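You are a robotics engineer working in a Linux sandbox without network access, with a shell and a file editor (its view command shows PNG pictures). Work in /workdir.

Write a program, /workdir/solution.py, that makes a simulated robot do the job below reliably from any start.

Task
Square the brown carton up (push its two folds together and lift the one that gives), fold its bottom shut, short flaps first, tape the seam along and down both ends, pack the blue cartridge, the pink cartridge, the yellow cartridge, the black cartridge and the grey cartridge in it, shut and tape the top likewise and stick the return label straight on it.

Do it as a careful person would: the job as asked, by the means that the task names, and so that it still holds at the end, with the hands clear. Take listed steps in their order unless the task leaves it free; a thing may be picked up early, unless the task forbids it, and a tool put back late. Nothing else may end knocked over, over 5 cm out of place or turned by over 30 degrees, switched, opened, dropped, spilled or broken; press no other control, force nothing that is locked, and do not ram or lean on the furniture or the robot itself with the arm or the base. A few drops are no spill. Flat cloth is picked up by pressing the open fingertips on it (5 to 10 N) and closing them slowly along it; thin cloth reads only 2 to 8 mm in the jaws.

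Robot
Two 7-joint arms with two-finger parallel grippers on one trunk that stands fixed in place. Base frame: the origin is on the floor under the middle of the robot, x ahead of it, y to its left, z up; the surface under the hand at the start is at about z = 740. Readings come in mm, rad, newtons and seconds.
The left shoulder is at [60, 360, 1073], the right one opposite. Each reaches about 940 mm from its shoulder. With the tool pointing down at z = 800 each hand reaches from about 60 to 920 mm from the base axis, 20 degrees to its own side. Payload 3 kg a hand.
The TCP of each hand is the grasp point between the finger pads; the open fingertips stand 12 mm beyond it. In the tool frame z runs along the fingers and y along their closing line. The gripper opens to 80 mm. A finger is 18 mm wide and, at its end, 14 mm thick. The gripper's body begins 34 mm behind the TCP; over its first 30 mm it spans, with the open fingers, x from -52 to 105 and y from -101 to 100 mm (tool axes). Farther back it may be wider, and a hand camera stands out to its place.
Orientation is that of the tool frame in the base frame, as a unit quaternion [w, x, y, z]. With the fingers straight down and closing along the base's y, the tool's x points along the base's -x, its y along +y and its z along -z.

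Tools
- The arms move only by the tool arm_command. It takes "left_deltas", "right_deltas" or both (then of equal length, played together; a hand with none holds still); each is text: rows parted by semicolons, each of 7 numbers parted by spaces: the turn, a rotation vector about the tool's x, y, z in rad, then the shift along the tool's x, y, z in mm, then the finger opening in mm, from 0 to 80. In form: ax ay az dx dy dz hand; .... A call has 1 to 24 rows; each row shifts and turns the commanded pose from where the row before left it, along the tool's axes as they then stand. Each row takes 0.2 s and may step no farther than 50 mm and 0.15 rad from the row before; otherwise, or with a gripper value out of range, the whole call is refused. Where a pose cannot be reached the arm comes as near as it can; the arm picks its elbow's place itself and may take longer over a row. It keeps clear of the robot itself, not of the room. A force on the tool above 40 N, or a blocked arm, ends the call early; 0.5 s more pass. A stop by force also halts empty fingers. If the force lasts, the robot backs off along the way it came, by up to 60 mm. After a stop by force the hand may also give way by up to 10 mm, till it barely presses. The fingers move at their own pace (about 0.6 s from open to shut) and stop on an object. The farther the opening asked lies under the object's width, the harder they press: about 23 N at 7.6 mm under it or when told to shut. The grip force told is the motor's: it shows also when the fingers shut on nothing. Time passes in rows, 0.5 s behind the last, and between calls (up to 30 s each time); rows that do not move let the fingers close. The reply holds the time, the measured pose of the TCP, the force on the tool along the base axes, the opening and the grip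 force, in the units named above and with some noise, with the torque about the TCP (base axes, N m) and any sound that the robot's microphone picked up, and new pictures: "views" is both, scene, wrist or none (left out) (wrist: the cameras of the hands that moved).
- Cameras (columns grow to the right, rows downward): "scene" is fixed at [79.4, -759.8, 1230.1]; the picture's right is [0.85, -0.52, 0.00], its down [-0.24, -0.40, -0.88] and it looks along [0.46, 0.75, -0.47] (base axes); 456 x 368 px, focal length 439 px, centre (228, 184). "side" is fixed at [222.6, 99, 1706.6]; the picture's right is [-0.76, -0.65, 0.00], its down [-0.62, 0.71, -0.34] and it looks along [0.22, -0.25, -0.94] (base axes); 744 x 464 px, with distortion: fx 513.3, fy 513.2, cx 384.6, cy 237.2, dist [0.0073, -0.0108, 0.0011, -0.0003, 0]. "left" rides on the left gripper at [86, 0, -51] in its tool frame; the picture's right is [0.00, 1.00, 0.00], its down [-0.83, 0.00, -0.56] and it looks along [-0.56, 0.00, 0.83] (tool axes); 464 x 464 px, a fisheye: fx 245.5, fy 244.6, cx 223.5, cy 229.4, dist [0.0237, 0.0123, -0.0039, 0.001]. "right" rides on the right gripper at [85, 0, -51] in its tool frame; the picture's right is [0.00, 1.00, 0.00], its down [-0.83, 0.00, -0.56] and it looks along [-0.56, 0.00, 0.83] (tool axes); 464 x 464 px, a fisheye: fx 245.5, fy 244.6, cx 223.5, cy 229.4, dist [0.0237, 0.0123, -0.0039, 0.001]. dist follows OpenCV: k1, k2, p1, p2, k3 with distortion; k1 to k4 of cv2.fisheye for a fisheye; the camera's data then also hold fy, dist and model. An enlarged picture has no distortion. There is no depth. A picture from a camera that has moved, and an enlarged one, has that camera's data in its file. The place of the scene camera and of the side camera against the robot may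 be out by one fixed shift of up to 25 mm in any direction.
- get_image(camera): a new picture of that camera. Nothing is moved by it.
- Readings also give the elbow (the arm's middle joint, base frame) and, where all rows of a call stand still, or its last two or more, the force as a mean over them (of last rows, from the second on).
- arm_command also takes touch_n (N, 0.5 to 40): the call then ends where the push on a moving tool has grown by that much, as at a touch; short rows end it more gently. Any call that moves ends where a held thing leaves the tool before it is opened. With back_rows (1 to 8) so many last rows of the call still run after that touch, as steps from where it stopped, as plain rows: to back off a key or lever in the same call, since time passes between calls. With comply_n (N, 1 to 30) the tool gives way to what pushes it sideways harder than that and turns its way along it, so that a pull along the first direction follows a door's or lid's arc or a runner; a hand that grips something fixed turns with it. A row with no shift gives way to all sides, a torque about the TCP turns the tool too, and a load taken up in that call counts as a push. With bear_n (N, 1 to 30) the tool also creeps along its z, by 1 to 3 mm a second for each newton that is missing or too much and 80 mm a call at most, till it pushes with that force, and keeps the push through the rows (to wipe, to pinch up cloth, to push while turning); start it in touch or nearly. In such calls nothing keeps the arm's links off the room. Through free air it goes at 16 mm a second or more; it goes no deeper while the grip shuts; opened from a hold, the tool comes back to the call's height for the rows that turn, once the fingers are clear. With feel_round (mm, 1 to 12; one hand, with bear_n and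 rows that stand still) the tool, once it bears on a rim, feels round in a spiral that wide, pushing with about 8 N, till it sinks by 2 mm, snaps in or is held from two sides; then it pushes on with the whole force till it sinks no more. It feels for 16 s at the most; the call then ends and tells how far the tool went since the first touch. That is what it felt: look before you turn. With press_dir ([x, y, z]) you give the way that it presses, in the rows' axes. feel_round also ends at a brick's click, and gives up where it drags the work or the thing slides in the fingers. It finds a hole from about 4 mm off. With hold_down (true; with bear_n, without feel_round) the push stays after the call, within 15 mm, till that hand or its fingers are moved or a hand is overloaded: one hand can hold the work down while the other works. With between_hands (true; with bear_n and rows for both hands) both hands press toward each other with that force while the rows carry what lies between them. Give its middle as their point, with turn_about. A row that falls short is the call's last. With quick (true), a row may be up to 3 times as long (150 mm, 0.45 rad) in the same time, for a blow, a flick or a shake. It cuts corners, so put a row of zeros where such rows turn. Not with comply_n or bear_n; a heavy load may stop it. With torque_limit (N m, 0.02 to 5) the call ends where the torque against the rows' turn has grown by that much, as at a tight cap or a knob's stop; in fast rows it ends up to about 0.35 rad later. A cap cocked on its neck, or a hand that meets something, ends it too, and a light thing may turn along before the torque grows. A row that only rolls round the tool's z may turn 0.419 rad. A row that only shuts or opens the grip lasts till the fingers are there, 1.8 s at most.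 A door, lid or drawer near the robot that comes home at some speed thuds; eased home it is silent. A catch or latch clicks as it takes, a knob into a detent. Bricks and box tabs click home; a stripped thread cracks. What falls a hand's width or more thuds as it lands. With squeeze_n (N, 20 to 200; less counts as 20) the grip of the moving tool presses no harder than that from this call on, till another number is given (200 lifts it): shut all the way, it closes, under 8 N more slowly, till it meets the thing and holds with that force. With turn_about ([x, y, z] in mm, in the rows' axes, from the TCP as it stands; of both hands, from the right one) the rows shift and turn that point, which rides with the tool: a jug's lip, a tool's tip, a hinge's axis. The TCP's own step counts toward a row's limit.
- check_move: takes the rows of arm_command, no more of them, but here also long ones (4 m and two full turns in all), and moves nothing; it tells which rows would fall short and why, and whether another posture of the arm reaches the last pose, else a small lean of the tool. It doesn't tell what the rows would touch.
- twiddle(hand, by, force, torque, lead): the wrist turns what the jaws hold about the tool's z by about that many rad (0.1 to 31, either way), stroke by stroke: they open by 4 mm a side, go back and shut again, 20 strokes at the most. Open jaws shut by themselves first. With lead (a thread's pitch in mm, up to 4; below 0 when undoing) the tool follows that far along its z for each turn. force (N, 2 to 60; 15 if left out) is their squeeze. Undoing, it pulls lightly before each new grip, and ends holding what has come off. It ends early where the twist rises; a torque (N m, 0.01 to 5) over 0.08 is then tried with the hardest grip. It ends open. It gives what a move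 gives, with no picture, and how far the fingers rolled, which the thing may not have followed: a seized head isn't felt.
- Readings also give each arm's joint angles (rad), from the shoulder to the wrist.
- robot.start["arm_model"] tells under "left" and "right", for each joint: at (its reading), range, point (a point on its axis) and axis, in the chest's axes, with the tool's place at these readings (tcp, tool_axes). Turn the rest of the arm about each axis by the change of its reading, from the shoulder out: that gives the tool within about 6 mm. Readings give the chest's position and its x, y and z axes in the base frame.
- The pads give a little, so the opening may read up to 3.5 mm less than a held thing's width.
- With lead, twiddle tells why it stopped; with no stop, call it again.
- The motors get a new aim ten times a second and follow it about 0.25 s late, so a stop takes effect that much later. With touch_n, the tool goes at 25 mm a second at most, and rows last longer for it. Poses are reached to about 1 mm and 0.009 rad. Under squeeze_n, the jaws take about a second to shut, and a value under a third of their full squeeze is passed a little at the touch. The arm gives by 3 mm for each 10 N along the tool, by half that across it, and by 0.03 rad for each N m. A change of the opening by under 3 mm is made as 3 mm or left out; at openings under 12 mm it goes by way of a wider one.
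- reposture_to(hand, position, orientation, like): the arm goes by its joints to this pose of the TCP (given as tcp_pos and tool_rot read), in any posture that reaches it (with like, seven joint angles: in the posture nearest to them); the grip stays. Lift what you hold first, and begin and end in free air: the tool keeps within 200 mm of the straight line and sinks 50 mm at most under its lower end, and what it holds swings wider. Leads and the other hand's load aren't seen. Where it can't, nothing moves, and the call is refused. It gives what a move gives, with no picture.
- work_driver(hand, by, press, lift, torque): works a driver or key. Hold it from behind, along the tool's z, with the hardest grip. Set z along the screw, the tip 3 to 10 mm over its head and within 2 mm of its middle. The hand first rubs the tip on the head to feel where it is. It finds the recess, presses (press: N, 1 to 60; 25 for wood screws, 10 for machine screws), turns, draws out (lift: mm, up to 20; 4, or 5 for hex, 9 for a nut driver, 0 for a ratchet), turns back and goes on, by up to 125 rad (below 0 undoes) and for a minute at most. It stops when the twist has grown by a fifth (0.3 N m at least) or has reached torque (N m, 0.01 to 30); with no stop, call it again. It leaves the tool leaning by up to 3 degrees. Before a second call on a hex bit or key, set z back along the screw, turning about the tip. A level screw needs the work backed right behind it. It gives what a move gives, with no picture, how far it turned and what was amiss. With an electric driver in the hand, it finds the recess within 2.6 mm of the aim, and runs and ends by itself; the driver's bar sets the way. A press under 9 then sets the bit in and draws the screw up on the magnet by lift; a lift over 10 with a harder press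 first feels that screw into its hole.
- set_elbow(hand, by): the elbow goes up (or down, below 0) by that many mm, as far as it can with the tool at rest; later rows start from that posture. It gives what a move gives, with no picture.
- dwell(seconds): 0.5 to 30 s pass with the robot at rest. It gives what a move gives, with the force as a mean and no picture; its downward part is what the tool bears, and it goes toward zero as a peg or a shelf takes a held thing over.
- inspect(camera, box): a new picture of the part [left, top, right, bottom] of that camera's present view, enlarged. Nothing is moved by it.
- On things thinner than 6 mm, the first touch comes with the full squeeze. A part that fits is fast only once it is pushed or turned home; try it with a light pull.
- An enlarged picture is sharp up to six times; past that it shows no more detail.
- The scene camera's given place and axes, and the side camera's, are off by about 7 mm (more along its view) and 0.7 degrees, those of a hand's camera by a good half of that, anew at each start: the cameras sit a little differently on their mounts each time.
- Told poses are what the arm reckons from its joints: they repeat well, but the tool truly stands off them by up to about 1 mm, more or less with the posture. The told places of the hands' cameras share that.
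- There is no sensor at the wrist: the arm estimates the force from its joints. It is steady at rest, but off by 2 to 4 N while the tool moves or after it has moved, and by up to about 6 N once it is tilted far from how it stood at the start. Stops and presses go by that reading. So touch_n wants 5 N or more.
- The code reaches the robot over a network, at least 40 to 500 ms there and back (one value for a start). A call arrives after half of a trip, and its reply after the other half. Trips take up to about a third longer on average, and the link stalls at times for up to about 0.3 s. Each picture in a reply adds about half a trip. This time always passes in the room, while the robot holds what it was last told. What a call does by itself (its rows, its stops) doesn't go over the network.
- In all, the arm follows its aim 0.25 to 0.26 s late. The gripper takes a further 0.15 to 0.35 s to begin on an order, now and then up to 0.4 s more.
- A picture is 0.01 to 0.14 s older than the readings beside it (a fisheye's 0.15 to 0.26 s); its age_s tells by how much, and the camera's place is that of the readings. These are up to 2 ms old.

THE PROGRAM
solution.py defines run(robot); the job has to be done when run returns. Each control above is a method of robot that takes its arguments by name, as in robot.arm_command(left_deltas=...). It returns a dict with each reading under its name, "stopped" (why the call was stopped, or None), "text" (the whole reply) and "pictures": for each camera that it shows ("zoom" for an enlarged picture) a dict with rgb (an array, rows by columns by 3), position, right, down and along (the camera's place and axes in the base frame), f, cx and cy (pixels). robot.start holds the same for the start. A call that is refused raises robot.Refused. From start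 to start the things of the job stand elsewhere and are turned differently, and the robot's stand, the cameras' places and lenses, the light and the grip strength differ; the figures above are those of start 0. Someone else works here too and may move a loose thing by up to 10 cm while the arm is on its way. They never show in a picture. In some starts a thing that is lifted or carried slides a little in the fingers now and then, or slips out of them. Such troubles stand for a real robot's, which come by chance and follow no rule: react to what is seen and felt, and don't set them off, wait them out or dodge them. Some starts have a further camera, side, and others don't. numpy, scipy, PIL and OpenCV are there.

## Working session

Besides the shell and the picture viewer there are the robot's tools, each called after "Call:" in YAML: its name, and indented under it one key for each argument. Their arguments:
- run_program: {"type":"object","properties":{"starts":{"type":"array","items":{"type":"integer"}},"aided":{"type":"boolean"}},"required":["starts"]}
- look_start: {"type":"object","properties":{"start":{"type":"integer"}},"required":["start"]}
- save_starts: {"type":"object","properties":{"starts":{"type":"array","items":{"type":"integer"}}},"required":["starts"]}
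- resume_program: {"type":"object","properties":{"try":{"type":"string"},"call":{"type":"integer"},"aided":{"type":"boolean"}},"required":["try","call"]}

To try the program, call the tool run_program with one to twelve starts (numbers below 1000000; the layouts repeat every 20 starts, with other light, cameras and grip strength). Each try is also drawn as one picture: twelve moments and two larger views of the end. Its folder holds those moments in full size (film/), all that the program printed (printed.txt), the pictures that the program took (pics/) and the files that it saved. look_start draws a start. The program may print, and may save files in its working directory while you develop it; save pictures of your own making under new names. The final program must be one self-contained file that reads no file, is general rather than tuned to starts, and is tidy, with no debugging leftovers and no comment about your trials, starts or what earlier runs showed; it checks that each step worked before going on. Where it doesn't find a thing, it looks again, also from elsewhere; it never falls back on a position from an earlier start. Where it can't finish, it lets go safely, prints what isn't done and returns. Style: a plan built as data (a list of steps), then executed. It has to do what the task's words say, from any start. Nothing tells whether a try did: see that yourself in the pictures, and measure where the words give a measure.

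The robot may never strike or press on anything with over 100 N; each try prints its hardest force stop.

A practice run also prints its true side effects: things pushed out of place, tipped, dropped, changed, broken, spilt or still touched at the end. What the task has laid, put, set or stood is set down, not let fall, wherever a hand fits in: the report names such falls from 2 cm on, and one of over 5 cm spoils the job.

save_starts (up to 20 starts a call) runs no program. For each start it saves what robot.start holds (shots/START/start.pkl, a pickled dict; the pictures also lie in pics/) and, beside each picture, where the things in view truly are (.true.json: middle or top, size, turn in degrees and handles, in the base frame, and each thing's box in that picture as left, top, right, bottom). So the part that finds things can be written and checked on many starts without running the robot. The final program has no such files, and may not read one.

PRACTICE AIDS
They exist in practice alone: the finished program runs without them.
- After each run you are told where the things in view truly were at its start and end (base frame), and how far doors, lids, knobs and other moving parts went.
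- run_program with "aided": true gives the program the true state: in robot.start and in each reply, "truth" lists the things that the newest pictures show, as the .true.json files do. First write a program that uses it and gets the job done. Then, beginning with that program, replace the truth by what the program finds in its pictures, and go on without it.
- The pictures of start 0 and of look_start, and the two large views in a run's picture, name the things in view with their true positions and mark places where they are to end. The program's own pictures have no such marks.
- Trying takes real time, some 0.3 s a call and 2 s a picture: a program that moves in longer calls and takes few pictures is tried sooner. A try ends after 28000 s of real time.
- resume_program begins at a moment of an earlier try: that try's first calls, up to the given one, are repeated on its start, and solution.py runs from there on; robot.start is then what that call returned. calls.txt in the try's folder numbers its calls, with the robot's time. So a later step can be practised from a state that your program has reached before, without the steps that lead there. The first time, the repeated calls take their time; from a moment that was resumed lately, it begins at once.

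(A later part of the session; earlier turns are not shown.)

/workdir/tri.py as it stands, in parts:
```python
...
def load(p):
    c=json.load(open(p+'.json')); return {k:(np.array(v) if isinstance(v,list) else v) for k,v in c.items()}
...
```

Call:
run_program:
  starts: [0,1,2,3,4,5,6,7,8,9]
  aided: true

```text
start 0: the program ran to its end; ended at 20 s after 10 calls; force stops 0; side effects: none; picture: runs/045_start0/film.png
truly, at the start (base frame, mm): brown carton middle [444.0, -182.0, 742.0], turned -102.0 degrees; blue cartridge middle [345.0, 84.0, 764.0], turned -92.0 degrees; brown carton inside top [400.0, -173.0, 818.0], turned -102.0 degrees; pink cartridge middle [400.0, 80.0, 764.0], turned -97.0 degrees; yellow cartridge middle [456.0, 77.0, 764.0], turned -93.0 degrees; black cartridge middle [512.0, 73.0, 764.0], turned -91.0 degrees; grey cartridge middle [568.0, 69.0, 764.0], turned -96.0 degrees; return label middle [496.0, 255.0, 815.0], turned -115.0 degrees; label feeder middle [526.0, 241.0, 777.0], turned -115.0 degrees; brown carton left top flap middle [534.0, -165.0, 748.0], turned to 0.0 degrees (shut 90.0, open 0.0); brown carton front top flap middle [531.0, -200.0, 742.0], turned to 0.0 degrees (shut 90.0, open 0.0); brown carton left wall middle [451.0, -148.0, 748.0], turned to 2.0 degrees (shut 90.0, open 0.0); brown carton back top flap middle [501.0, -347.0, 751.0], turned to 0.0 degrees (shut 90.0, open 0.0); brown carton back wall middle [414.0, -329.0, 751.0], turned to 178.0 degrees (shut 90.0, open 0.0); brown carton right top flap middle [490.0, -381.0, 744.0], turned to -0.0 degrees (shut 90.0, open 0.0); brown carton left bottom flap middle [368.0, -131.0, 748.0], turned to 0.0 degrees (shut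 90.0, open 0.0)
truly, at the end (base frame, mm): brown carton middle [444.0, -182.0, 742.0], turned -102.0 degrees; blue cartridge middle [345.0, 84.0, 764.0], turned -92.0 degrees; brown carton inside top [400.0, -173.0, 818.0], turned -102.0 degrees; pink cartridge middle [400.0, 80.0, 764.0], turned -97.0 degrees; yellow cartridge middle [456.0, 77.0, 764.0], turned -93.0 degrees; black cartridge middle [512.0, 73.0, 764.0], turned -91.0 degrees; grey cartridge middle [568.0, 69.0, 764.0], turned -96.0 degrees; return label middle [496.0, 255.0, 815.0], turned -115.0 degrees; green tape gun middle [508.0, -518.0, 769.0], turned -10.0 degrees; label feeder middle [526.0, 241.0, 777.0], turned -115.0 degrees; brown carton right top flap middle [490.0, -381.0, 744.0], turned to -0.0 degrees (shut 90.0, open 0.0); brown carton back top flap middle [501.0, -347.0, 751.0], turned to 0.0 degrees (shut 90.0, open 0.0); brown carton right wall middle [407.0, -364.0, 744.0], turned to 2.0 degrees (shut 90.0, open 0.0); brown carton back wall middle [414.0, -329.0, 751.0], turned to 178.0 degrees (shut 90.0, open 0.0); cartridge tray middle [456.0, 77.0, 747.0], turned -94.0 degrees; brown carton right bottom flap middle [324.0, -346.0, 744.0], turned to -0.0 degrees (shut 90.0, open 0.0)
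truly, parts that move: brown carton left top flap turns from 90 (shut) to 0 (open) degrees: 0 at the start, 0 to 0 on the way, 0 at the end; brown carton front top flap turns from 90 (shut) to 0 (open) degrees: 0 at the start, 0 to 0 on the way, 0 at the end; brown carton left wall turns from 90 (shut) to 0 (open) degrees: 2 at the start, 2 to 2 on the way, 2 at the end; brown carton back top flap turns from 90 (shut) to 0 (open) degrees: 0 at the start, 0 to 0 on the way, 0 at the end; brown carton back wall turns from 90 (shut) to 0 (open) degrees: 178 at the start, 178 to 178 on the way, 178 at the end; brown carton right top flap turns from 90 (shut) to 0 (open) degrees: -0 at the start, -0 to -0 on the way, -0 at the end; brown carton left bottom flap turns from 90 (shut) to 0 (open) degrees: 0 at the start, 0 to 0 on the way, 0 at the end; brown carton back bottom flap turns from 90 (shut) to 0 (open) degrees: 0 at the start, 0 to 0 on the way, 0 at the end
{'green tape gun': ([508.0, -518.0, 769.0], -10.0), 'carton leaflet': ([828.0, -72.0, 873.0], -74.0)}

start 1: the program ran to its end; ended at 17 s after 10 calls; force stops 0; side effects: none; picture: runs/045_start1/film.png
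truly, at the start (base frame, mm): brown carton middle [486.0, -236.0, 742.0], turned -95.0 degrees; blue cartridge middle [367.0, -19.0, 764.0], turned -90.0 degrees; brown carton inside top [442.0, -232.0, 818.0], turned -95.0 degrees; pink cartridge middle [422.0, -22.0, 764.0], turned -95.0 degrees; yellow cartridge middle [478.0, -24.0, 764.0], turned -91.0 degrees; black cartridge middle [535.0, -26.0, 764.0], turned -89.0 degrees; grey cartridge middle [590.0, -29.0, 764.0], turned -94.0 degrees; return label middle [462.0, 137.0, 815.0], turned -78.0 degrees; label feeder middle [495.0, 144.0, 777.0], turned -78.0 degrees; carton leaflet middle [809.0, -245.0, 873.0], turned -81.0 degrees; brown carton back top flap middle [561.0, -394.0, 751.0], turned to 0.0 degrees (shut 90.0, open 0.0); brown carton front top flap middle [575.0, -245.0, 742.0], turned to 0.0 degrees (shut 90.0, open 0.0); brown carton left top flap middle [574.0, -209.0, 748.0], turned to 0.0 degrees (shut 90.0, open 0.0); brown carton right top flap middle [554.0, -429.0, 744.0], turned to -0.0 degrees (shut 90.0, open 0.0); brown carton back wall middle [472.0, -386.0, 751.0], turned to 178.0 degrees (shut 90.0, open 0.0); brown carton left wall middle [490.0, -201.0, 748.0], turned to 2.0 degrees (shut 90.0, open 0.0)
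truly, at the end (base frame, mm): brown carton middle [486.0, -236.0, 742.0], turned -95.0 degrees; blue cartridge middle [367.0, -19.0, 764.0], turned -90.0 degrees; brown carton inside top [442.0, -232.0, 818.0], turned -95.0 degrees; pink cartridge middle [422.0, -22.0, 764.0], turned -95.0 degrees; yellow cartridge middle [478.0, -24.0, 764.0], turned -91.0 degrees; black cartridge middle [535.0, -26.0, 764.0], turned -89.0 degrees; grey cartridge middle [590.0, -29.0, 764.0], turned -94.0 degrees; return label middle [462.0, 137.0, 815.0], turned -78.0 degrees; green tape gun middle [444.0, -669.0, 769.0], turned 14.0 degrees; label feeder middle [495.0, 144.0, 777.0], turned -78.0 degrees; cartridge tray middle [478.0, -24.0, 747.0], turned -92.0 degrees; brown carton right wall middle [469.0, -421.0, 744.0], turned to 2.0 degrees (shut 90.0, open 0.0); brown carton right bottom flap middle [385.0, -413.0, 744.0], turned to -0.0 degrees (shut 90.0, open 0.0); brown carton right top flap middle [554.0, -429.0, 744.0], turned to -0.0 degrees (shut 90.0, open 0.0); brown carton back wall middle [472.0, -386.0, 751.0], turned to 178.0 degrees (shut 90.0, open 0.0); brown carton back bottom flap middle [384.0, -377.0, 751.0], turned to 0.0 degrees (shut 90.0, open 0.0)
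truly, parts that move: brown carton back top flap turns from 90 (shut) to 0 (open) degrees: 0 at the start, 0 to 0 on the way, 0 at the end; brown carton front top flap turns from 90 (shut) to 0 (open) degrees: 0 at the start, 0 to 0 on the way, 0 at the end; brown carton left top flap turns from 90 (shut) to 0 (open) degrees: 0 at the start, 0 to 0 on the way, 0 at the end; brown carton right top flap turns from 90 (shut) to 0 (open) degrees: -0 at the start, -0 to -0 on the way, -0 at the end; brown carton back wall turns from 90 (shut) to 0 (open) degrees: 178 at the start, 178 to 178 on the way, 178 at the end; brown carton left wall turns from 90 (shut) to 0 (open) degrees: 2 at the start, 2 to 2 on the way, 2 at the end; brown carton back bottom flap turns from 90 (shut) to 0 (open) degrees: 0 at the start, 0 to 0 on the way, 0 at the end; brown carton front bottom flap turns from 90 (shut) to 0 (open) degrees: 0 at the start, 0 to 0 on the way, 0 at the end
{'carton leaflet': ([809.0, -245.0, 873.0], -81.0), 'green tape gun': ([444.0, -669.0, 769.0], 14.0)}

start 2: the program ran to its end; ended at 19 s after 10 calls; force stops 0; side effects: none; picture: runs/045_start2/film.png
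truly, at the start (base frame, mm): brown carton middle [537.0, -194.0, 742.0], turned -105.0 degrees; blue cartridge middle [393.0, 29.0, 764.0], turned -92.0 degrees; brown carton inside top [494.0, -182.0, 818.0], turned -105.0 degrees; pink cartridge middle [449.0, 26.0, 764.0], turned -97.0 degrees; yellow cartridge middle [505.0, 22.0, 764.0], turned -93.0 degrees; black cartridge middle [561.0, 18.0, 764.0], turned -91.0 degrees; grey cartridge middle [616.0, 14.0, 764.0], turned -96.0 degrees; return label middle [484.0, 176.0, 815.0], turned -82.0 degrees; label feeder middle [517.0, 181.0, 777.0], turned -82.0 degrees; brown carton left bottom flap middle [464.0, -137.0, 748.0], turned to 0.0 degrees (shut 90.0, open 0.0); brown carton front bottom flap middle [451.0, -170.0, 742.0], turned to 0.0 degrees (shut 90.0, open 0.0); brown carton left wall middle [546.0, -160.0, 748.0], turned to 2.0 degrees (shut 90.0, open 0.0); brown carton back bottom flap middle [412.0, -315.0, 751.0], turned to 0.0 degrees (shut 90.0, open 0.0); brown carton back wall middle [498.0, -338.0, 751.0], turned to 178.0 degrees (shut 90.0, open 0.0); brown carton left top flap middle [628.0, -182.0, 748.0], turned to 0.0 degrees (shut 90.0, open 0.0); brown carton front top flap middle [623.0, -217.0, 742.0], turned to 0.0 degrees (shut 90.0, open 0.0)
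truly, at the end (base frame, mm): brown carton middle [537.0, -194.0, 742.0], turned -105.0 degrees; blue cartridge middle [393.0, 29.0, 764.0], turned -92.0 degrees; brown carton inside top [494.0, -182.0, 818.0], turned -105.0 degrees; pink cartridge middle [449.0, 26.0, 764.0], turned -97.0 degrees; yellow cartridge middle [505.0, 22.0, 764.0], turned -93.0 degrees; black cartridge middle [561.0, 18.0, 764.0], turned -91.0 degrees; grey cartridge middle [616.0, 14.0, 764.0], turned -96.0 degrees; return label middle [484.0, 176.0, 815.0], turned -82.0 degrees; green tape gun middle [550.0, -558.0, 769.0], turned -11.0 degrees; label feeder middle [517.0, 181.0, 777.0], turned -82.0 degrees; cartridge tray middle [505.0, 22.0, 747.0], turned -94.0 degrees; brown carton right top flap middle [570.0, -395.0, 744.0], turned to -0.0 degrees (shut 90.0, open 0.0); brown carton right wall middle [488.0, -372.0, 744.0], turned to 2.0 degrees (shut 90.0, open 0.0); brown carton back top flap middle [583.0, -362.0, 751.0], turned to 0.0 degrees (shut 90.0, open 0.0); brown carton back wall middle [498.0, -338.0, 751.0], turned to 178.0 degrees (shut 90.0, open 0.0); brown carton right bottom flap middle [406.0, -350.0, 744.0], turned to -0.0 degrees (shut 90.0, open 0.0)
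truly, parts that move: brown carton left bottom flap turns from 90 (shut) to 0 (open) degrees: 0 at the start, 0 to 0 on the way, 0 at the end; brown carton front bottom flap turns from 90 (shut) to 0 (open) degrees: 0 at the start, 0 to 0 on the way, 0 at the end; brown carton left wall turns from 90 (shut) to 0 (open) degrees: 2 at the start, 2 to 2 on the way, 2 at the end; brown carton back bottom flap turns from 90 (shut) to 0 (open) degrees: 0 at the start, 0 to 0 on the way, 0 at the end; brown carton back wall turns from 90 (shut) to 0 (open) degrees: 178 at the start, 178 to 178 on the way, 178 at the end; brown carton left top flap turns from 90 (shut) to 0 (open) degrees: 0 at the start, 0 to 0 on the way, 0 at the end; brown carton front top flap turns from 90 (shut) to 0 (open) degrees: 0 at the start, 0 to 0 on the way, 0 at the end; brown carton right bottom flap turns from 90 (shut) to 0 (open) degrees: -0 at the start, -0 to -0 on the way, -0 at the end
{'green tape gun': ([550.0, -558.0, 769.0], -11.0), 'carton leaflet': ([843.0, -199.0, 873.0], -105.0)}

start 3: the program ran to its end; ended at 16 s after 9 calls; force stops 0; side effects: none; picture: runs/045_start3/film.png
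truly, at the start (base frame, mm): brown carton middle [650.0, -215.0, 742.0], turned -105.0 degrees; blue cartridge middle [564.0, 48.0, 764.0], turned -90.0 degrees; brown carton inside top [607.0, -204.0, 818.0], turned -105.0 degrees; pink cartridge middle [620.0, 46.0, 764.0], turned -95.0 degrees; yellow cartridge middle [676.0, 44.0, 764.0], turned -91.0 degrees; black cartridge middle [732.0, 42.0, 764.0], turned -89.0 degrees; grey cartridge middle [788.0, 40.0, 764.0], turned -94.0 degrees; return label middle [646.0, 187.0, 815.0], turned -84.0 degrees; label feeder middle [679.0, 191.0, 777.0], turned -84.0 degrees; brown carton front bottom flap middle [564.0, -192.0, 742.0], turned to 0.0 degrees (shut 90.0, open 0.0); brown carton left bottom flap middle [577.0, -159.0, 748.0], turned to 0.0 degrees (shut 90.0, open 0.0); brown carton back bottom flap middle [525.0, -337.0, 751.0], turned to 0.0 degrees (shut 90.0, open 0.0); brown carton right bottom flap middle [519.0, -372.0, 744.0], turned to -0.0 degrees (shut 90.0, open 0.0); brown carton left wall middle [659.0, -181.0, 748.0], turned to 2.0 degrees (shut 90.0, open 0.0); brown carton back wall middle [610.0, -360.0, 751.0], turned to 178.0 degrees (shut 90.0, open 0.0); cartridge tray middle [676.0, 44.0, 747.0], turned -92.0 degrees
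truly, at the end (base frame, mm): brown carton middle [650.0, -215.0, 742.0], turned -105.0 degrees; blue cartridge middle [564.0, 48.0, 764.0], turned -90.0 degrees; brown carton inside top [607.0, -204.0, 818.0], turned -105.0 degrees; pink cartridge middle [620.0, 46.0, 764.0], turned -95.0 degrees; yellow cartridge middle [676.0, 44.0, 764.0], turned -91.0 degrees; black cartridge middle [732.0, 42.0, 764.0], turned -89.0 degrees; grey cartridge middle [788.0, 40.0, 764.0], turned -94.0 degrees; return label middle [646.0, 187.0, 815.0], turned -84.0 degrees; label feeder middle [679.0, 191.0, 777.0], turned -84.0 degrees; cartridge tray middle [676.0, 44.0, 747.0], turned -92.0 degrees; brown carton left bottom flap middle [577.0, -159.0, 748.0], turned to 0.0 degrees (shut 90.0, open 0.0); brown carton left wall middle [659.0, -181.0, 748.0], turned to 2.0 degrees (shut 90.0, open 0.0); brown carton front bottom flap middle [564.0, -192.0, 742.0], turned to 0.0 degrees (shut 90.0, open 0.0); brown carton right bottom flap middle [519.0, -372.0, 744.0], turned to -0.0 degrees (shut 90.0, open 0.0); brown carton back bottom flap middle [525.0, -337.0, 751.0], turned to 0.0 degrees (shut 90.0, open 0.0); brown carton right wall middle [601.0, -394.0, 744.0], turned to 2.0 degrees (shut 90.0, open 0.0)
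truly, parts that move: brown carton front bottom flap turns from 90 (shut) to 0 (open) degrees: 0 at the start, 0 to 0 on the way, 0 at the end; brown carton left bottom flap turns from 90 (shut) to 0 (open) degrees: 0 at the start, 0 to 0 on the way, 0 at the end; brown carton back bottom flap turns from 90 (shut) to 0 (open) degrees: 0 at the start, 0 to 0 on the way, 0 at the end; brown carton right bottom flap turns from 90 (shut) to 0 (open) degrees: -0 at the start, -0 to -0 on the way, -0 at the end; brown carton left wall turns from 90 (shut) to 0 (open) degrees: 2 at the start, 2 to 2 on the way, 2 at the end; brown carton back wall turns from 90 (shut) to 0 (open) degrees: 178 at the start, 178 to 178 on the way, 178 at the end; brown carton right wall turns from 90 (shut) to 0 (open) degrees: 2 at the start, 2 to 2 on the way, 2 at the end; brown carton right top flap turns from 90 (shut) to 0 (open) degrees: -0 at the start, -0 to -0 on the way, -0 at the end
{}

start 4: the program ran to its end; ended at 23 s after 10 calls; force stops 0; side effects: none; picture: runs/045_start4/film.png
truly, at the start (base frame, mm): brown carton middle [569.0, -168.0, 742.0], turned -92.0 degrees; blue cartridge middle [461.0, 77.0, 764.0], turned -91.0 degrees; brown carton inside top [524.0, -167.0, 818.0], turned -92.0 degrees; pink cartridge middle [516.0, 75.0, 764.0], turned -96.0 degrees; yellow cartridge middle [572.0, 72.0, 764.0], turned -92.0 degrees; black cartridge middle [628.0, 70.0, 764.0], turned -90.0 degrees; grey cartridge middle [684.0, 67.0, 764.0], turned -95.0 degrees; return label middle [536.0, 235.0, 815.0], turned -96.0 degrees; label feeder middle [569.0, 231.0, 777.0], turned -96.0 degrees; brown carton left wall middle [570.0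, -133.0, 748.0], turned to 2.0 degrees (shut 90.0, open 0.0); brown carton left top flap middle [655.0, -137.0, 748.0], turned to 0.0 degrees (shut 90.0, open 0.0); brown carton front top flap middle [658.0, -172.0, 742.0], turned to 0.0 degrees (shut 90.0, open 0.0); brown carton left bottom flap middle [485.0, -130.0, 748.0], turned to 0.0 degrees (shut 90.0, open 0.0); brown carton front bottom flap middle [480.0, -165.0, 742.0], turned to 0.0 degrees (shut 90.0, open 0.0); brown carton back wall middle [563.0, -318.0, 751.0], turned to 178.0 degrees (shut 90.0, open 0.0); brown carton back top flap middle [652.0, -322.0, 751.0], turned to 0.0 degrees (shut 90.0, open 0.0)
truly, at the end (base frame, mm): brown carton middle [569.0, -168.0, 742.0], turned -92.0 degrees; blue cartridge middle [461.0, 77.0, 764.0], turned -91.0 degrees; brown carton inside top [524.0, -167.0, 818.0], turned -92.0 degrees; pink cartridge middle [516.0, 75.0, 764.0], turned -96.0 degrees; yellow cartridge middle [572.0, 72.0, 764.0], turned -92.0 degrees; black cartridge middle [628.0, 70.0, 764.0], turned -90.0 degrees; grey cartridge middle [684.0, 67.0, 764.0], turned -95.0 degrees; return label middle [536.0, 235.0, 815.0], turned -96.0 degrees; green tape gun middle [574.0, -569.0, 769.0], turned -26.0 degrees; label feeder middle [569.0, 231.0, 777.0], turned -96.0 degrees; cartridge tray middle [572.0, 72.0, 747.0], turned -93.0 degrees; brown carton right wall middle [562.0, -353.0, 744.0], turned to 2.0 degrees (shut 90.0, open 0.0); brown carton right bottom flap middle [477.0, -350.0, 744.0], turned to -0.0 degrees (shut 90.0, open 0.0); brown carton right top flap middle [647.0, -356.0, 744.0], turned to -0.0 degrees (shut 90.0, open 0.0); brown carton back wall middle [563.0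, -318.0, 751.0], turned to 178.0 degrees (shut 90.0, open 0.0); brown carton back bottom flap middle [474.0, -315.0, 751.0], turned to 0.0 degrees (shut 90.0, open 0.0)
truly, parts that move: brown carton left wall turns from 90 (shut) to 0 (open) degrees: 2 at the start, 2 to 2 on the way, 2 at the end; brown carton left top flap turns from 90 (shut) to 0 (open) degrees: 0 at the start, 0 to 0 on the way, 0 at the end; brown carton front top flap turns from 90 (shut) to 0 (open) degrees: 0 at the start, 0 to 0 on the way, 0 at the end; brown carton left bottom flap turns from 90 (shut) to 0 (open) degrees: 0 at the start, 0 to 0 on the way, 0 at the end; brown carton front bottom flap turns from 90 (shut) to 0 (open) degrees: 0 at the start, 0 to 0 on the way, 0 at the end; brown carton back wall turns from 90 (shut) to 0 (open) degrees: 178 at the start, 178 to 178 on the way, 178 at the end; brown carton back top flap turns from 90 (shut) to 0 (open) degrees: 0 at the start, 0 to 0 on the way, 0 at the end; brown carton back bottom flap turns from 90 (shut) to 0 (open) degrees: 0 at the start, 0 to 0 on the way, 0 at the end
{'green tape gun': ([574.0, -569.0, 769.0], -26.0)}

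start 5: the program ran to its end; ended at 20 s after 10 calls; force stops 0; side effects: none; picture: runs/045_start5/film.png
truly, at the start (base frame, mm): brown carton middle [534.0, -313.0, 742.0], turned -93.0 degrees; blue cartridge middle [394.0, -69.0, 764.0], turned -87.0 degrees; brown carton inside top [489.0, -310.0, 818.0], turned -93.0 degrees; pink cartridge middle [450.0, -68.0, 764.0], turned -92.0 degrees; yellow cartridge middle [506.0, -68.0, 764.0], turned -88.0 degrees; black cartridge middle [562.0, -67.0, 764.0], turned -86.0 degrees; grey cartridge middle [618.0, -66.0, 764.0], turned -91.0 degrees; return label middle [452.0, 94.0, 815.0], turned -101.0 degrees; label feeder middle [485.0, 87.0, 777.0], turned -101.0 degrees; brown carton back wall middle [525.0, -462.0, 751.0], turned to 178.0 degrees (shut 90.0, open 0.0); brown carton back bottom flap middle [436.0, -457.0, 751.0], turned to 0.0 degrees (shut 90.0, open 0.0); cartridge tray middle [506.0, -68.0, 747.0], turned -89.0 degrees; brown carton right wall middle [523.0, -498.0, 744.0], turned to 2.0 degrees (shut 90.0, open 0.0); brown carton right bottom flap middle [438.0, -493.0, 744.0], turned to -0.0 degrees (shut 90.0, open 0.0); brown carton front bottom flap middle [445.0, -308.0, 742.0], turned to 0.0 degrees (shut 90.0, open 0.0); brown carton back top flap middle [614.0, -468.0, 751.0], turned to 0.0 degrees (shut 90.0, open 0.0)
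truly, at the end (base frame, mm): brown carton middle [534.0, -313.0, 742.0], turned -93.0 degrees; blue cartridge middle [394.0, -69.0, 764.0], turned -87.0 degrees; brown carton inside top [489.0, -310.0, 818.0], turned -93.0 degrees; pink cartridge middle [450.0, -68.0, 764.0], turned -92.0 degrees; yellow cartridge middle [506.0, -68.0, 764.0], turned -88.0 degrees; black cartridge middle [562.0, -67.0, 764.0], turned -86.0 degrees; grey cartridge middle [618.0, -66.0, 764.0], turned -91.0 degrees; return label middle [452.0, 94.0, 815.0], turned -101.0 degrees; green tape gun middle [510.0, -695.0, 769.0], turned -27.0 degrees; label feeder middle [485.0, 87.0, 777.0], turned -101.0 degrees; brown carton right wall middle [523.0, -498.0, 744.0], turned to 2.0 degrees (shut 90.0, open 0.0); brown carton right bottom flap middle [438.0, -493.0, 744.0], turned to -0.0 degrees (shut 90.0, open 0.0); cartridge tray middle [506.0, -68.0, 747.0], turned -89.0 degrees; brown carton back wall middle [525.0, -462.0, 751.0], turned to 178.0 degrees (shut 90.0, open 0.0); brown carton right top flap middle [608.0, -502.0, 744.0], turned to -0.0 degrees (shut 90.0, open 0.0); brown carton back bottom flap middle [436.0, -457.0, 751.0], turned to 0.0 degrees (shut 90.0, open 0.0)
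truly, parts that move: brown carton back wall turns from 90 (shut) to 0 (open) degrees: 178 at the start, 178 to 178 on the way, 178 at the end; brown carton back bottom flap turns from 90 (shut) to 0 (open) degrees: 0 at the start, 0 to 0 on the way, 0 at the end; brown carton right wall turns from 90 (shut) to 0 (open) degrees: 2 at the start, 2 to 2 on the way, 2 at the end; brown carton right bottom flap turns from 90 (shut) to 0 (open) degrees: -0 at the start, -0 to -0 on the way, -0 at the end; brown carton front bottom flap turns from 90 (shut) to 0 (open) degrees: 0 at the start, 0 to 0 on the way, 0 at the end; brown carton back top flap turns from 90 (shut) to 0 (open) degrees: 0 at the start, 0 to 0 on the way, 0 at the end; brown carton left bottom flap turns from 90 (shut) to 0 (open) degrees: 0 at the start, 0 to 0 on the way, 0 at the end; brown carton right top flap turns from 90 (shut) to 0 (open) degrees: -0 at the start, -0 to -0 on the way, -0 at the end
{'carton leaflet': ([878.0, -279.0, 873.0], -82.0), 'green tape gun': ([510.0, -695.0, 769.0], -27.0)}

start 6: the program ran to its end; ended at 17 s after 10 calls; force stops 0; side effects: none; picture: runs/045_start6/film.png
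truly, at the start (base frame, mm): brown carton middle [520.0, -194.0, 742.0], turned -80.0 degrees; blue cartridge middle [448.0, 23.0, 764.0], turned -93.0 degrees; brown carton inside top [476.0, -202.0, 818.0], turned -80.0 degrees; pink cartridge middle [504.0, 18.0, 764.0], turned -98.0 degrees; yellow cartridge middle [559.0, 14.0, 764.0], turned -94.0 degrees; black cartridge middle [615.0, 9.0, 764.0], turned -92.0 degrees; grey cartridge middle [671.0, 5.0, 764.0], turned -97.0 degrees; return label middle [557.0, 213.0, 815.0], turned -114.0 degrees; label feeder middle [588.0, 200.0, 777.0], turned -114.0 degrees; brown carton front top flap middle [608.0, -179.0, 742.0], turned to 0.0 degrees (shut 90.0, open 0.0); brown carton left top flap middle [598.0, -145.0, 748.0], turned to 0.0 degrees (shut 90.0, open 0.0); brown carton back top flap middle [633.0, -327.0, 751.0], turned to 0.0 degrees (shut 90.0, open 0.0); brown carton left wall middle [514.0, -160.0, 748.0], turned to 2.0 degrees (shut 90.0, open 0.0); brown carton back wall middle [545.0, -342.0, 751.0], turned to 178.0 degrees (shut 90.0, open 0.0); brown carton right top flap middle [635.0, -362.0, 744.0], turned to -0.0 degrees (shut 90.0, open 0.0); cartridge tray middle [559.0, 14.0, 747.0], turned -95.0 degrees
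truly, at the end (base frame, mm): brown carton middle [520.0, -194.0, 742.0], turned -80.0 degrees; blue cartridge middle [448.0, 23.0, 764.0], turned -93.0 degrees; brown carton inside top [476.0, -202.0, 818.0], turned -80.0 degrees; pink cartridge middle [504.0, 18.0, 764.0], turned -98.0 degrees; yellow cartridge middle [559.0, 14.0, 764.0], turned -94.0 degrees; black cartridge middle [615.0, 9.0, 764.0], turned -92.0 degrees; grey cartridge middle [671.0, 5.0, 764.0], turned -97.0 degrees; return label middle [557.0, 213.0, 815.0], turned -114.0 degrees; green tape gun middle [560.0, -569.0, 769.0], turned -4.0 degrees; label feeder middle [588.0, 200.0, 777.0], turned -114.0 degrees; brown carton right bottom flap middle [468.0, -391.0, 744.0], turned to -0.0 degrees (shut 90.0, open 0.0); brown carton right wall middle [551.0, -377.0, 744.0], turned to 2.0 degrees (shut 90.0, open 0.0); cartridge tray middle [559.0, 14.0, 747.0], turned -95.0 degrees; brown carton back bottom flap middle [458.0, -357.0, 751.0], turned to 0.0 degrees (shut 90.0, open 0.0); brown carton back wall middle [545.0, -342.0, 751.0], turned to 178.0 degrees (shut 90.0, open 0.0); brown carton right top flap middle [635.0, -362.0, 744.0], turned to -0.0 degrees (shut 90.0, open 0.0)
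truly, parts that move: brown carton front top flap turns from 90 (shut) to 0 (open) degrees: 0 at the start, 0 to 0 on the way, 0 at the end; brown carton left top flap turns from 90 (shut) to 0 (open) degrees: 0 at the start, 0 to 0 on the way, 0 at the end; brown carton back top flap turns from 90 (shut) to 0 (open) degrees: 0 at the start, 0 to 0 on the way, 0 at the end; brown carton left wall turns from 90 (shut) to 0 (open) degrees: 2 at the start, 2 to 2 on the way, 2 at the end; brown carton back wall turns from 90 (shut) to 0 (open) degrees: 178 at the start, 178 to 178 on the way, 178 at the end; brown carton right top flap turns from 90 (shut) to 0 (open) degrees: -0 at the start, -0 to -0 on the way, -0 at the end; brown carton back bottom flap turns from 90 (shut) to 0 (open) degrees: 0 at the start, 0 to 0 on the way, 0 at the end; brown carton right bottom flap turns from 90 (shut) to 0 (open) degrees: -0 at the start, -0 to -0 on the way, -0 at the end
{'green tape gun': ([560.0, -569.0, 769.0], -4.0)}

start 7: the program ran to its end; ended at 18 s after 10 calls; force stops 0; side effects: none; picture: runs/045_start7/film.png
truly, at the start (base frame, mm): brown carton middle [558.0, -221.0, 742.0], turned -83.0 degrees; blue cartridge middle [457.0, 18.0, 764.0], turned -92.0 degrees; brown carton inside top [514.0, -226.0, 818.0], turned -83.0 degrees; pink cartridge middle [513.0, 14.0, 764.0], turned -97.0 degrees; yellow cartridge middle [569.0, 10.0, 764.0], turned -93.0 degrees; black cartridge middle [625.0, 7.0, 764.0], turned -91.0 degrees; grey cartridge middle [681.0, 3.0, 764.0], turned -96.0 degrees; return label middle [565.0, 171.0, 815.0], turned -87.0 degrees; label feeder middle [598.0, 172.0, 777.0], turned -87.0 degrees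; cartridge tray middle [569.0, 10.0, 747.0], turned -94.0 degrees; brown carton front bottom flap middle [470.0, -232.0, 742.0], turned to 0.0 degrees (shut 90.0, open 0.0); brown carton back bottom flap middle [488.0, -380.0, 751.0], turned to 0.0 degrees (shut 90.0, open 0.0); brown carton left bottom flap middle [469.0, -196.0, 748.0], turned to 0.0 degrees (shut 90.0, open 0.0); brown carton back wall middle [576.0, -370.0, 751.0], turned to 178.0 degrees (shut 90.0, open 0.0); brown carton left wall middle [554.0, -186.0, 748.0], turned to 2.0 degrees (shut 90.0, open 0.0); brown carton right bottom flap middle [496.0, -415.0, 744.0], turned to -0.0 degrees (shut 90.0, open 0.0)
truly, at the end (base frame, mm): brown carton middle [558.0, -221.0, 742.0], turned -83.0 degrees; blue cartridge middle [457.0, 18.0, 764.0], turned -92.0 degrees; brown carton inside top [514.0, -226.0, 818.0], turned -83.0 degrees; pink cartridge middle [513.0, 14.0, 764.0], turned -97.0 degrees; yellow cartridge middle [569.0, 10.0, 764.0], turned -93.0 degrees; black cartridge middle [625.0, 7.0, 764.0], turned -91.0 degrees; grey cartridge middle [681.0, 3.0, 764.0], turned -96.0 degrees; return label middle [565.0, 171.0, 815.0], turned -87.0 degrees; green tape gun middle [537.0, -548.0, 769.0], turned -18.0 degrees; label feeder middle [598.0, 172.0, 777.0], turned -87.0 degrees; brown carton right bottom flap middle [496.0, -415.0, 744.0], turned to -0.0 degrees (shut 90.0, open 0.0); brown carton back bottom flap middle [488.0, -380.0, 751.0], turned to 0.0 degrees (shut 90.0, open 0.0); brown carton right wall middle [580.0, -405.0, 744.0], turned to 2.0 degrees (shut 90.0, open 0.0); cartridge tray middle [569.0, 10.0, 747.0], turned -94.0 degrees; brown carton back wall middle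 [576.0, -370.0, 751.0], turned to 178.0 degrees (shut 90.0, open 0.0); brown carton right top flap middle [665.0, -394.0, 744.0], turned to -0.0 degrees (shut 90.0, open 0.0)
truly, parts that move: brown carton front bottom flap turns from 90 (shut) to 0 (open) degrees: 0 at the start, 0 to 0 on the way, 0 at the end; brown carton back bottom flap turns from 90 (shut) to 0 (open) degrees: 0 at the start, 0 to 0 on the way, 0 at the end; brown carton left bottom flap turns from 90 (shut) to 0 (open) degrees: 0 at the start, 0 to 0 on the way, 0 at the end; brown carton back wall turns from 90 (shut) to 0 (open) degrees: 178 at the start, 178 to 178 on the way, 178 at the end; brown carton left wall turns from 90 (shut) to 0 (open) degrees: 2 at the start, 2 to 2 on the way, 2 at the end; brown carton right bottom flap turns from 90 (shut) to 0 (open) degrees: -0 at the start, -0 to -0 on the way, -0 at the end; brown carton right wall turns from 90 (shut) to 0 (open) degrees: 2 at the start, 2 to 2 on the way, 2 at the end; brown carton back top flap turns from 90 (shut) to 0 (open) degrees: 0 at the start, 0 to 0 on the way, 0 at the end
{'green tape gun': ([537.0, -548.0, 769.0], -18.0)}

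start 8: the program ran to its end; ended at 18 s after 10 calls; force stops 0; side effects: none; picture: runs/045_start8/film.png
truly, at the start (base frame, mm): brown carton middle [465.0, -238.0, 742.0], turned -118.0 degrees; blue cartridge middle [440.0, -8.0, 764.0], turned -87.0 degrees; brown carton inside top [426.0, -217.0, 818.0], turned -118.0 degrees; pink cartridge middle [496.0, -7.0, 764.0], turned -92.0 degrees; yellow cartridge middle [552.0, -6.0, 764.0], turned -88.0 degrees; black cartridge middle [608.0, -4.0, 764.0], turned -86.0 degrees; grey cartridge middle [664.0, -3.0, 764.0], turned -91.0 degrees; return label middle [408.0, 146.0, 815.0], turned -94.0 degrees; brown carton back top flap middle [473.0, -412.0, 751.0], turned to 0.0 degrees (shut 90.0, open 0.0); brown carton front top flap middle [544.0, -279.0, 742.0], turned to 0.0 degrees (shut 90.0, open 0.0); brown carton left top flap middle [557.0, -247.0, 748.0], turned to 0.0 degrees (shut 90.0, open 0.0); brown carton back wall middle [395.0, -370.0, 751.0], turned to 178.0 degrees (shut 90.0, open 0.0); carton leaflet middle [759.0, -382.0, 873.0], turned -99.0 degrees; brown carton left wall middle [482.0, -207.0, 748.0], turned to 2.0 degrees (shut 90.0, open 0.0); brown carton back bottom flap middle [316.0, -328.0, 751.0], turned to 0.0 degrees (shut 90.0, open 0.0); label feeder middle [441.0, 144.0, 777.0], turned -94.0 degrees
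truly, at the end (base frame, mm): brown carton middle [465.0, -238.0, 742.0], turned -118.0 degrees; blue cartridge middle [440.0, -8.0, 764.0], turned -87.0 degrees; brown carton inside top [426.0, -217.0, 818.0], turned -118.0 degrees; pink cartridge middle [496.0, -7.0, 764.0], turned -92.0 degrees; yellow cartridge middle [552.0, -6.0, 764.0], turned -88.0 degrees; black cartridge middle [608.0, -4.0, 764.0], turned -86.0 degrees; grey cartridge middle [664.0, -3.0, 764.0], turned -91.0 degrees; return label middle [408.0, 146.0, 815.0], turned -94.0 degrees; green tape gun middle [437.0, -622.0, 769.0], turned 10.0 degrees; label feeder middle [441.0, 144.0, 777.0], turned -94.0 degrees; brown carton right top flap middle [453.0, -441.0, 744.0], turned to -0.0 degrees (shut 90.0, open 0.0); brown carton back top flap middle [473.0, -412.0, 751.0], turned to 0.0 degrees (shut 90.0, open 0.0); brown carton right wall middle [378.0, -401.0, 744.0], turned to 2.0 degrees (shut 90.0, open 0.0); cartridge tray middle [552.0, -6.0, 747.0], turned -89.0 degrees; brown carton back wall middle [395.0, -370.0, 751.0], turned to 178.0 degrees (shut 90.0, open 0.0); brown carton right bottom flap middle [303.0, -361.0, 744.0], turned to -0.0 degrees (shut 90.0, open 0.0)
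truly, parts that move: brown carton back top flap turns from 90 (shut) to 0 (open) degrees: 0 at the start, 0 to 0 on the way, 0 at the end; brown carton front top flap turns from 90 (shut) to 0 (open) degrees: 0 at the start, 0 to 0 on the way, 0 at the end; brown carton left top flap turns from 90 (shut) to 0 (open) degrees: 0 at the start, 0 to 0 on the way, 0 at the end; brown carton back wall turns from 90 (shut) to 0 (open) degrees: 178 at the start, 178 to 178 on the way, 178 at the end; brown carton left wall turns from 90 (shut) to 0 (open) degrees: 2 at the start, 2 to 2 on the way, 2 at the end; brown carton back bottom flap turns from 90 (shut) to 0 (open) degrees: 0 at the start, 0 to 0 on the way, 0 at the end; brown carton left bottom flap turns from 90 (shut) to 0 (open) degrees: 0 at the start, 0 to 0 on the way, 0 at the end; brown carton front bottom flap turns from 90 (shut) to 0 (open) degrees: 0 at the start, 0 to 0 on the way, 0 at the end
{'carton leaflet': ([759.0, -382.0, 873.0], -99.0), 'green tape gun': ([437.0, -622.0, 769.0], 10.0)}

start 9: the program ran to its end; ended at 20 s after 10 calls; force stops 0; side effects: none; picture: runs/045_start9/film.png
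truly, at the start (base frame, mm): brown carton middle [512.0, -173.0, 742.0], turned -76.0 degrees; blue cartridge middle [439.0, 30.0, 764.0], turned -87.0 degrees; brown carton inside top [468.0, -183.0, 818.0], turned -76.0 degrees; pink cartridge middle [495.0, 31.0, 764.0], turned -92.0 degrees; yellow cartridge middle [551.0, 33.0, 764.0], turned -88.0 degrees; black cartridge middle [607.0, 34.0, 764.0], turned -86.0 degrees; grey cartridge middle [663.0, 35.0, 764.0], turned -91.0 degrees; return label middle [482.0, 180.0, 815.0], turned -81.0 degrees; brown carton left wall middle [503.0, -138.0, 748.0], turned to 2.0 degrees (shut 90.0, open 0.0); brown carton left top flap middle [586.0, -118.0, 748.0], turned to 0.0 degrees (shut 90.0, open 0.0); brown carton front top flap middle [598.0, -151.0, 742.0], turned to 0.0 degrees (shut 90.0, open 0.0); brown carton back wall middle [547.0, -318.0, 751.0], turned to 178.0 degrees (shut 90.0, open 0.0); brown carton left bottom flap middle [421.0, -159.0, 748.0], turned to 0.0 degrees (shut 90.0, open 0.0); brown carton front bottom flap middle [425.0, -194.0, 742.0], turned to 0.0 degrees (shut 90.0, open 0.0); label feeder middle [514.0, 186.0, 777.0], turned -81.0 degrees; brown carton back top flap middle [634.0, -297.0, 751.0], turned to 0.0 degrees (shut 90.0, open 0.0)
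truly, at the end (base frame, mm): brown carton middle [512.0, -173.0, 742.0], turned -76.0 degrees; blue cartridge middle [439.0, 30.0, 764.0], turned -87.0 degrees; brown carton inside top [468.0, -183.0, 818.0], turned -76.0 degrees; pink cartridge middle [495.0, 31.0, 764.0], turned -92.0 degrees; yellow cartridge middle [551.0, 33.0, 764.0], turned -88.0 degrees; black cartridge middle [607.0, 34.0, 764.0], turned -86.0 degrees; grey cartridge middle [663.0, 35.0, 764.0], turned -91.0 degrees; return label middle [482.0, 180.0, 815.0], turned -81.0 degrees; green tape gun middle [568.0, -565.0, 769.0], turned 7.0 degrees; label feeder middle [514.0, 186.0, 777.0], turned -81.0 degrees; cartridge tray middle [551.0, 33.0, 747.0], turned -89.0 degrees; brown carton right bottom flap middle [473.0, -373.0, 744.0], turned to -0.0 degrees (shut 90.0, open 0.0); brown carton right wall middle [556.0, -353.0, 744.0], turned to 2.0 degrees (shut 90.0, open 0.0); brown carton back bottom flap middle [461.0, -339.0, 751.0], turned to 0.0 degrees (shut 90.0, open 0.0); brown carton back wall middle [547.0, -318.0, 751.0], turned to 178.0 degrees (shut 90.0, open 0.0); brown carton right top flap middle [638.0, -332.0, 744.0], turned to -0.0 degrees (shut 90.0, open 0.0)
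truly, parts that move: brown carton left wall turns from 90 (shut) to 0 (open) degrees: 2 at the start, 2 to 2 on the way, 2 at the end; brown carton left top flap turns from 90 (shut) to 0 (open) degrees: 0 at the start, 0 to 0 on the way, 0 at the end; brown carton front top flap turns from 90 (shut) to 0 (open) degrees: 0 at the start, 0 to 0 on the way, 0 at the end; brown carton back wall turns from 90 (shut) to 0 (open) degrees: 178 at the start, 178 to 178 on the way, 178 at the end; brown carton left bottom flap turns from 90 (shut) to 0 (open) degrees: 0 at the start, 0 to 0 on the way, 0 at the end; brown carton front bottom flap turns from 90 (shut) to 0 (open) degrees: 0 at the start, 0 to 0 on the way, 0 at the end; brown carton back top flap turns from 90 (shut) to 0 (open) degrees: 0 at the start, 0 to 0 on the way, 0 at the end; brown carton back bottom flap turns from 90 (shut) to 0 (open) degrees: 0 at the start, 0 to 0 on the way, 0 at the end
{'green tape gun': ([568.0, -565.0, 769.0], 7.0), 'carton leaflet': ([878.0, -210.0, 873.0], -77.0)}
```

```bash
cd /workdir; ls runs/045_start1 runs/045_start1/pics | tr '\n' ' '; python3 - <<'E'
import pickle,cv2,numpy as np
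rows=[]
for s in (1,3,8):
    log,th=pickle.load(open(f'runs/045_start{s}/survey.pkl','rb'))
    d={e[0]:e[1] for e in log}
    ims=[d['v0']['left'],d['v0']['right'],d['v1']['right'],d['v2']['right'],d['v3']['right'],d.get('g2',d['g0'])['right']]
    rows.append(np.hstack([cv2.resize(np.array(i['rgb'])[:,:,::-1],(320,320),interpolation=cv2.INTER_AREA) for i in ims]))
cv2.imwrite('v/m.png',np.vstack(rows)); print({k:(v if k!='rgb' else v.shape) for k,v in d['v0']['left'].items()})
E
```

```text
runs/045_start1: calls.txt film film.png pics printed.txt solution.py survey.pkl  runs/045_start1/pics: 000_left.json 000_left.png 000_right.json 000_right.png 000_scene.json 000_scene.png 000_side.json 000_side.png 001_left.json 001_left.png 001_right.json 001_right.png 002_left.json 002_left.png 002_right.json 002_right.png 003_left.json 003_left.png 003_right.json 003_right.png 005_left.json 005_left.png 005_right.json 005_right.png 009_right.json 009_right.png 010_zoom.json 010_zoom.png 011_left.json 011_left.png 011_right.json 011_right.png 012_left.json 012_left.png {'position': array([ 318.3,   99.6, 1241.1]), 'right': array([-7.e-04,  1.e+00,  1.e-03]), 'down': array([8.729e-01, 1.000e-04, 4.880e-01]), 'along': array([ 0.488 ,  0.0012, -0.8729]), 'f': 245.5, 'cx': 223.5, 'cy': 229.4, 'fy': 244.6, 'dist': array([ 0.0237,  0.0123, -0.0039,  0.001 ]), 'model': 'fisheye', 'age_s': 0.234, 'rgb': (464, 464, 3)}
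```

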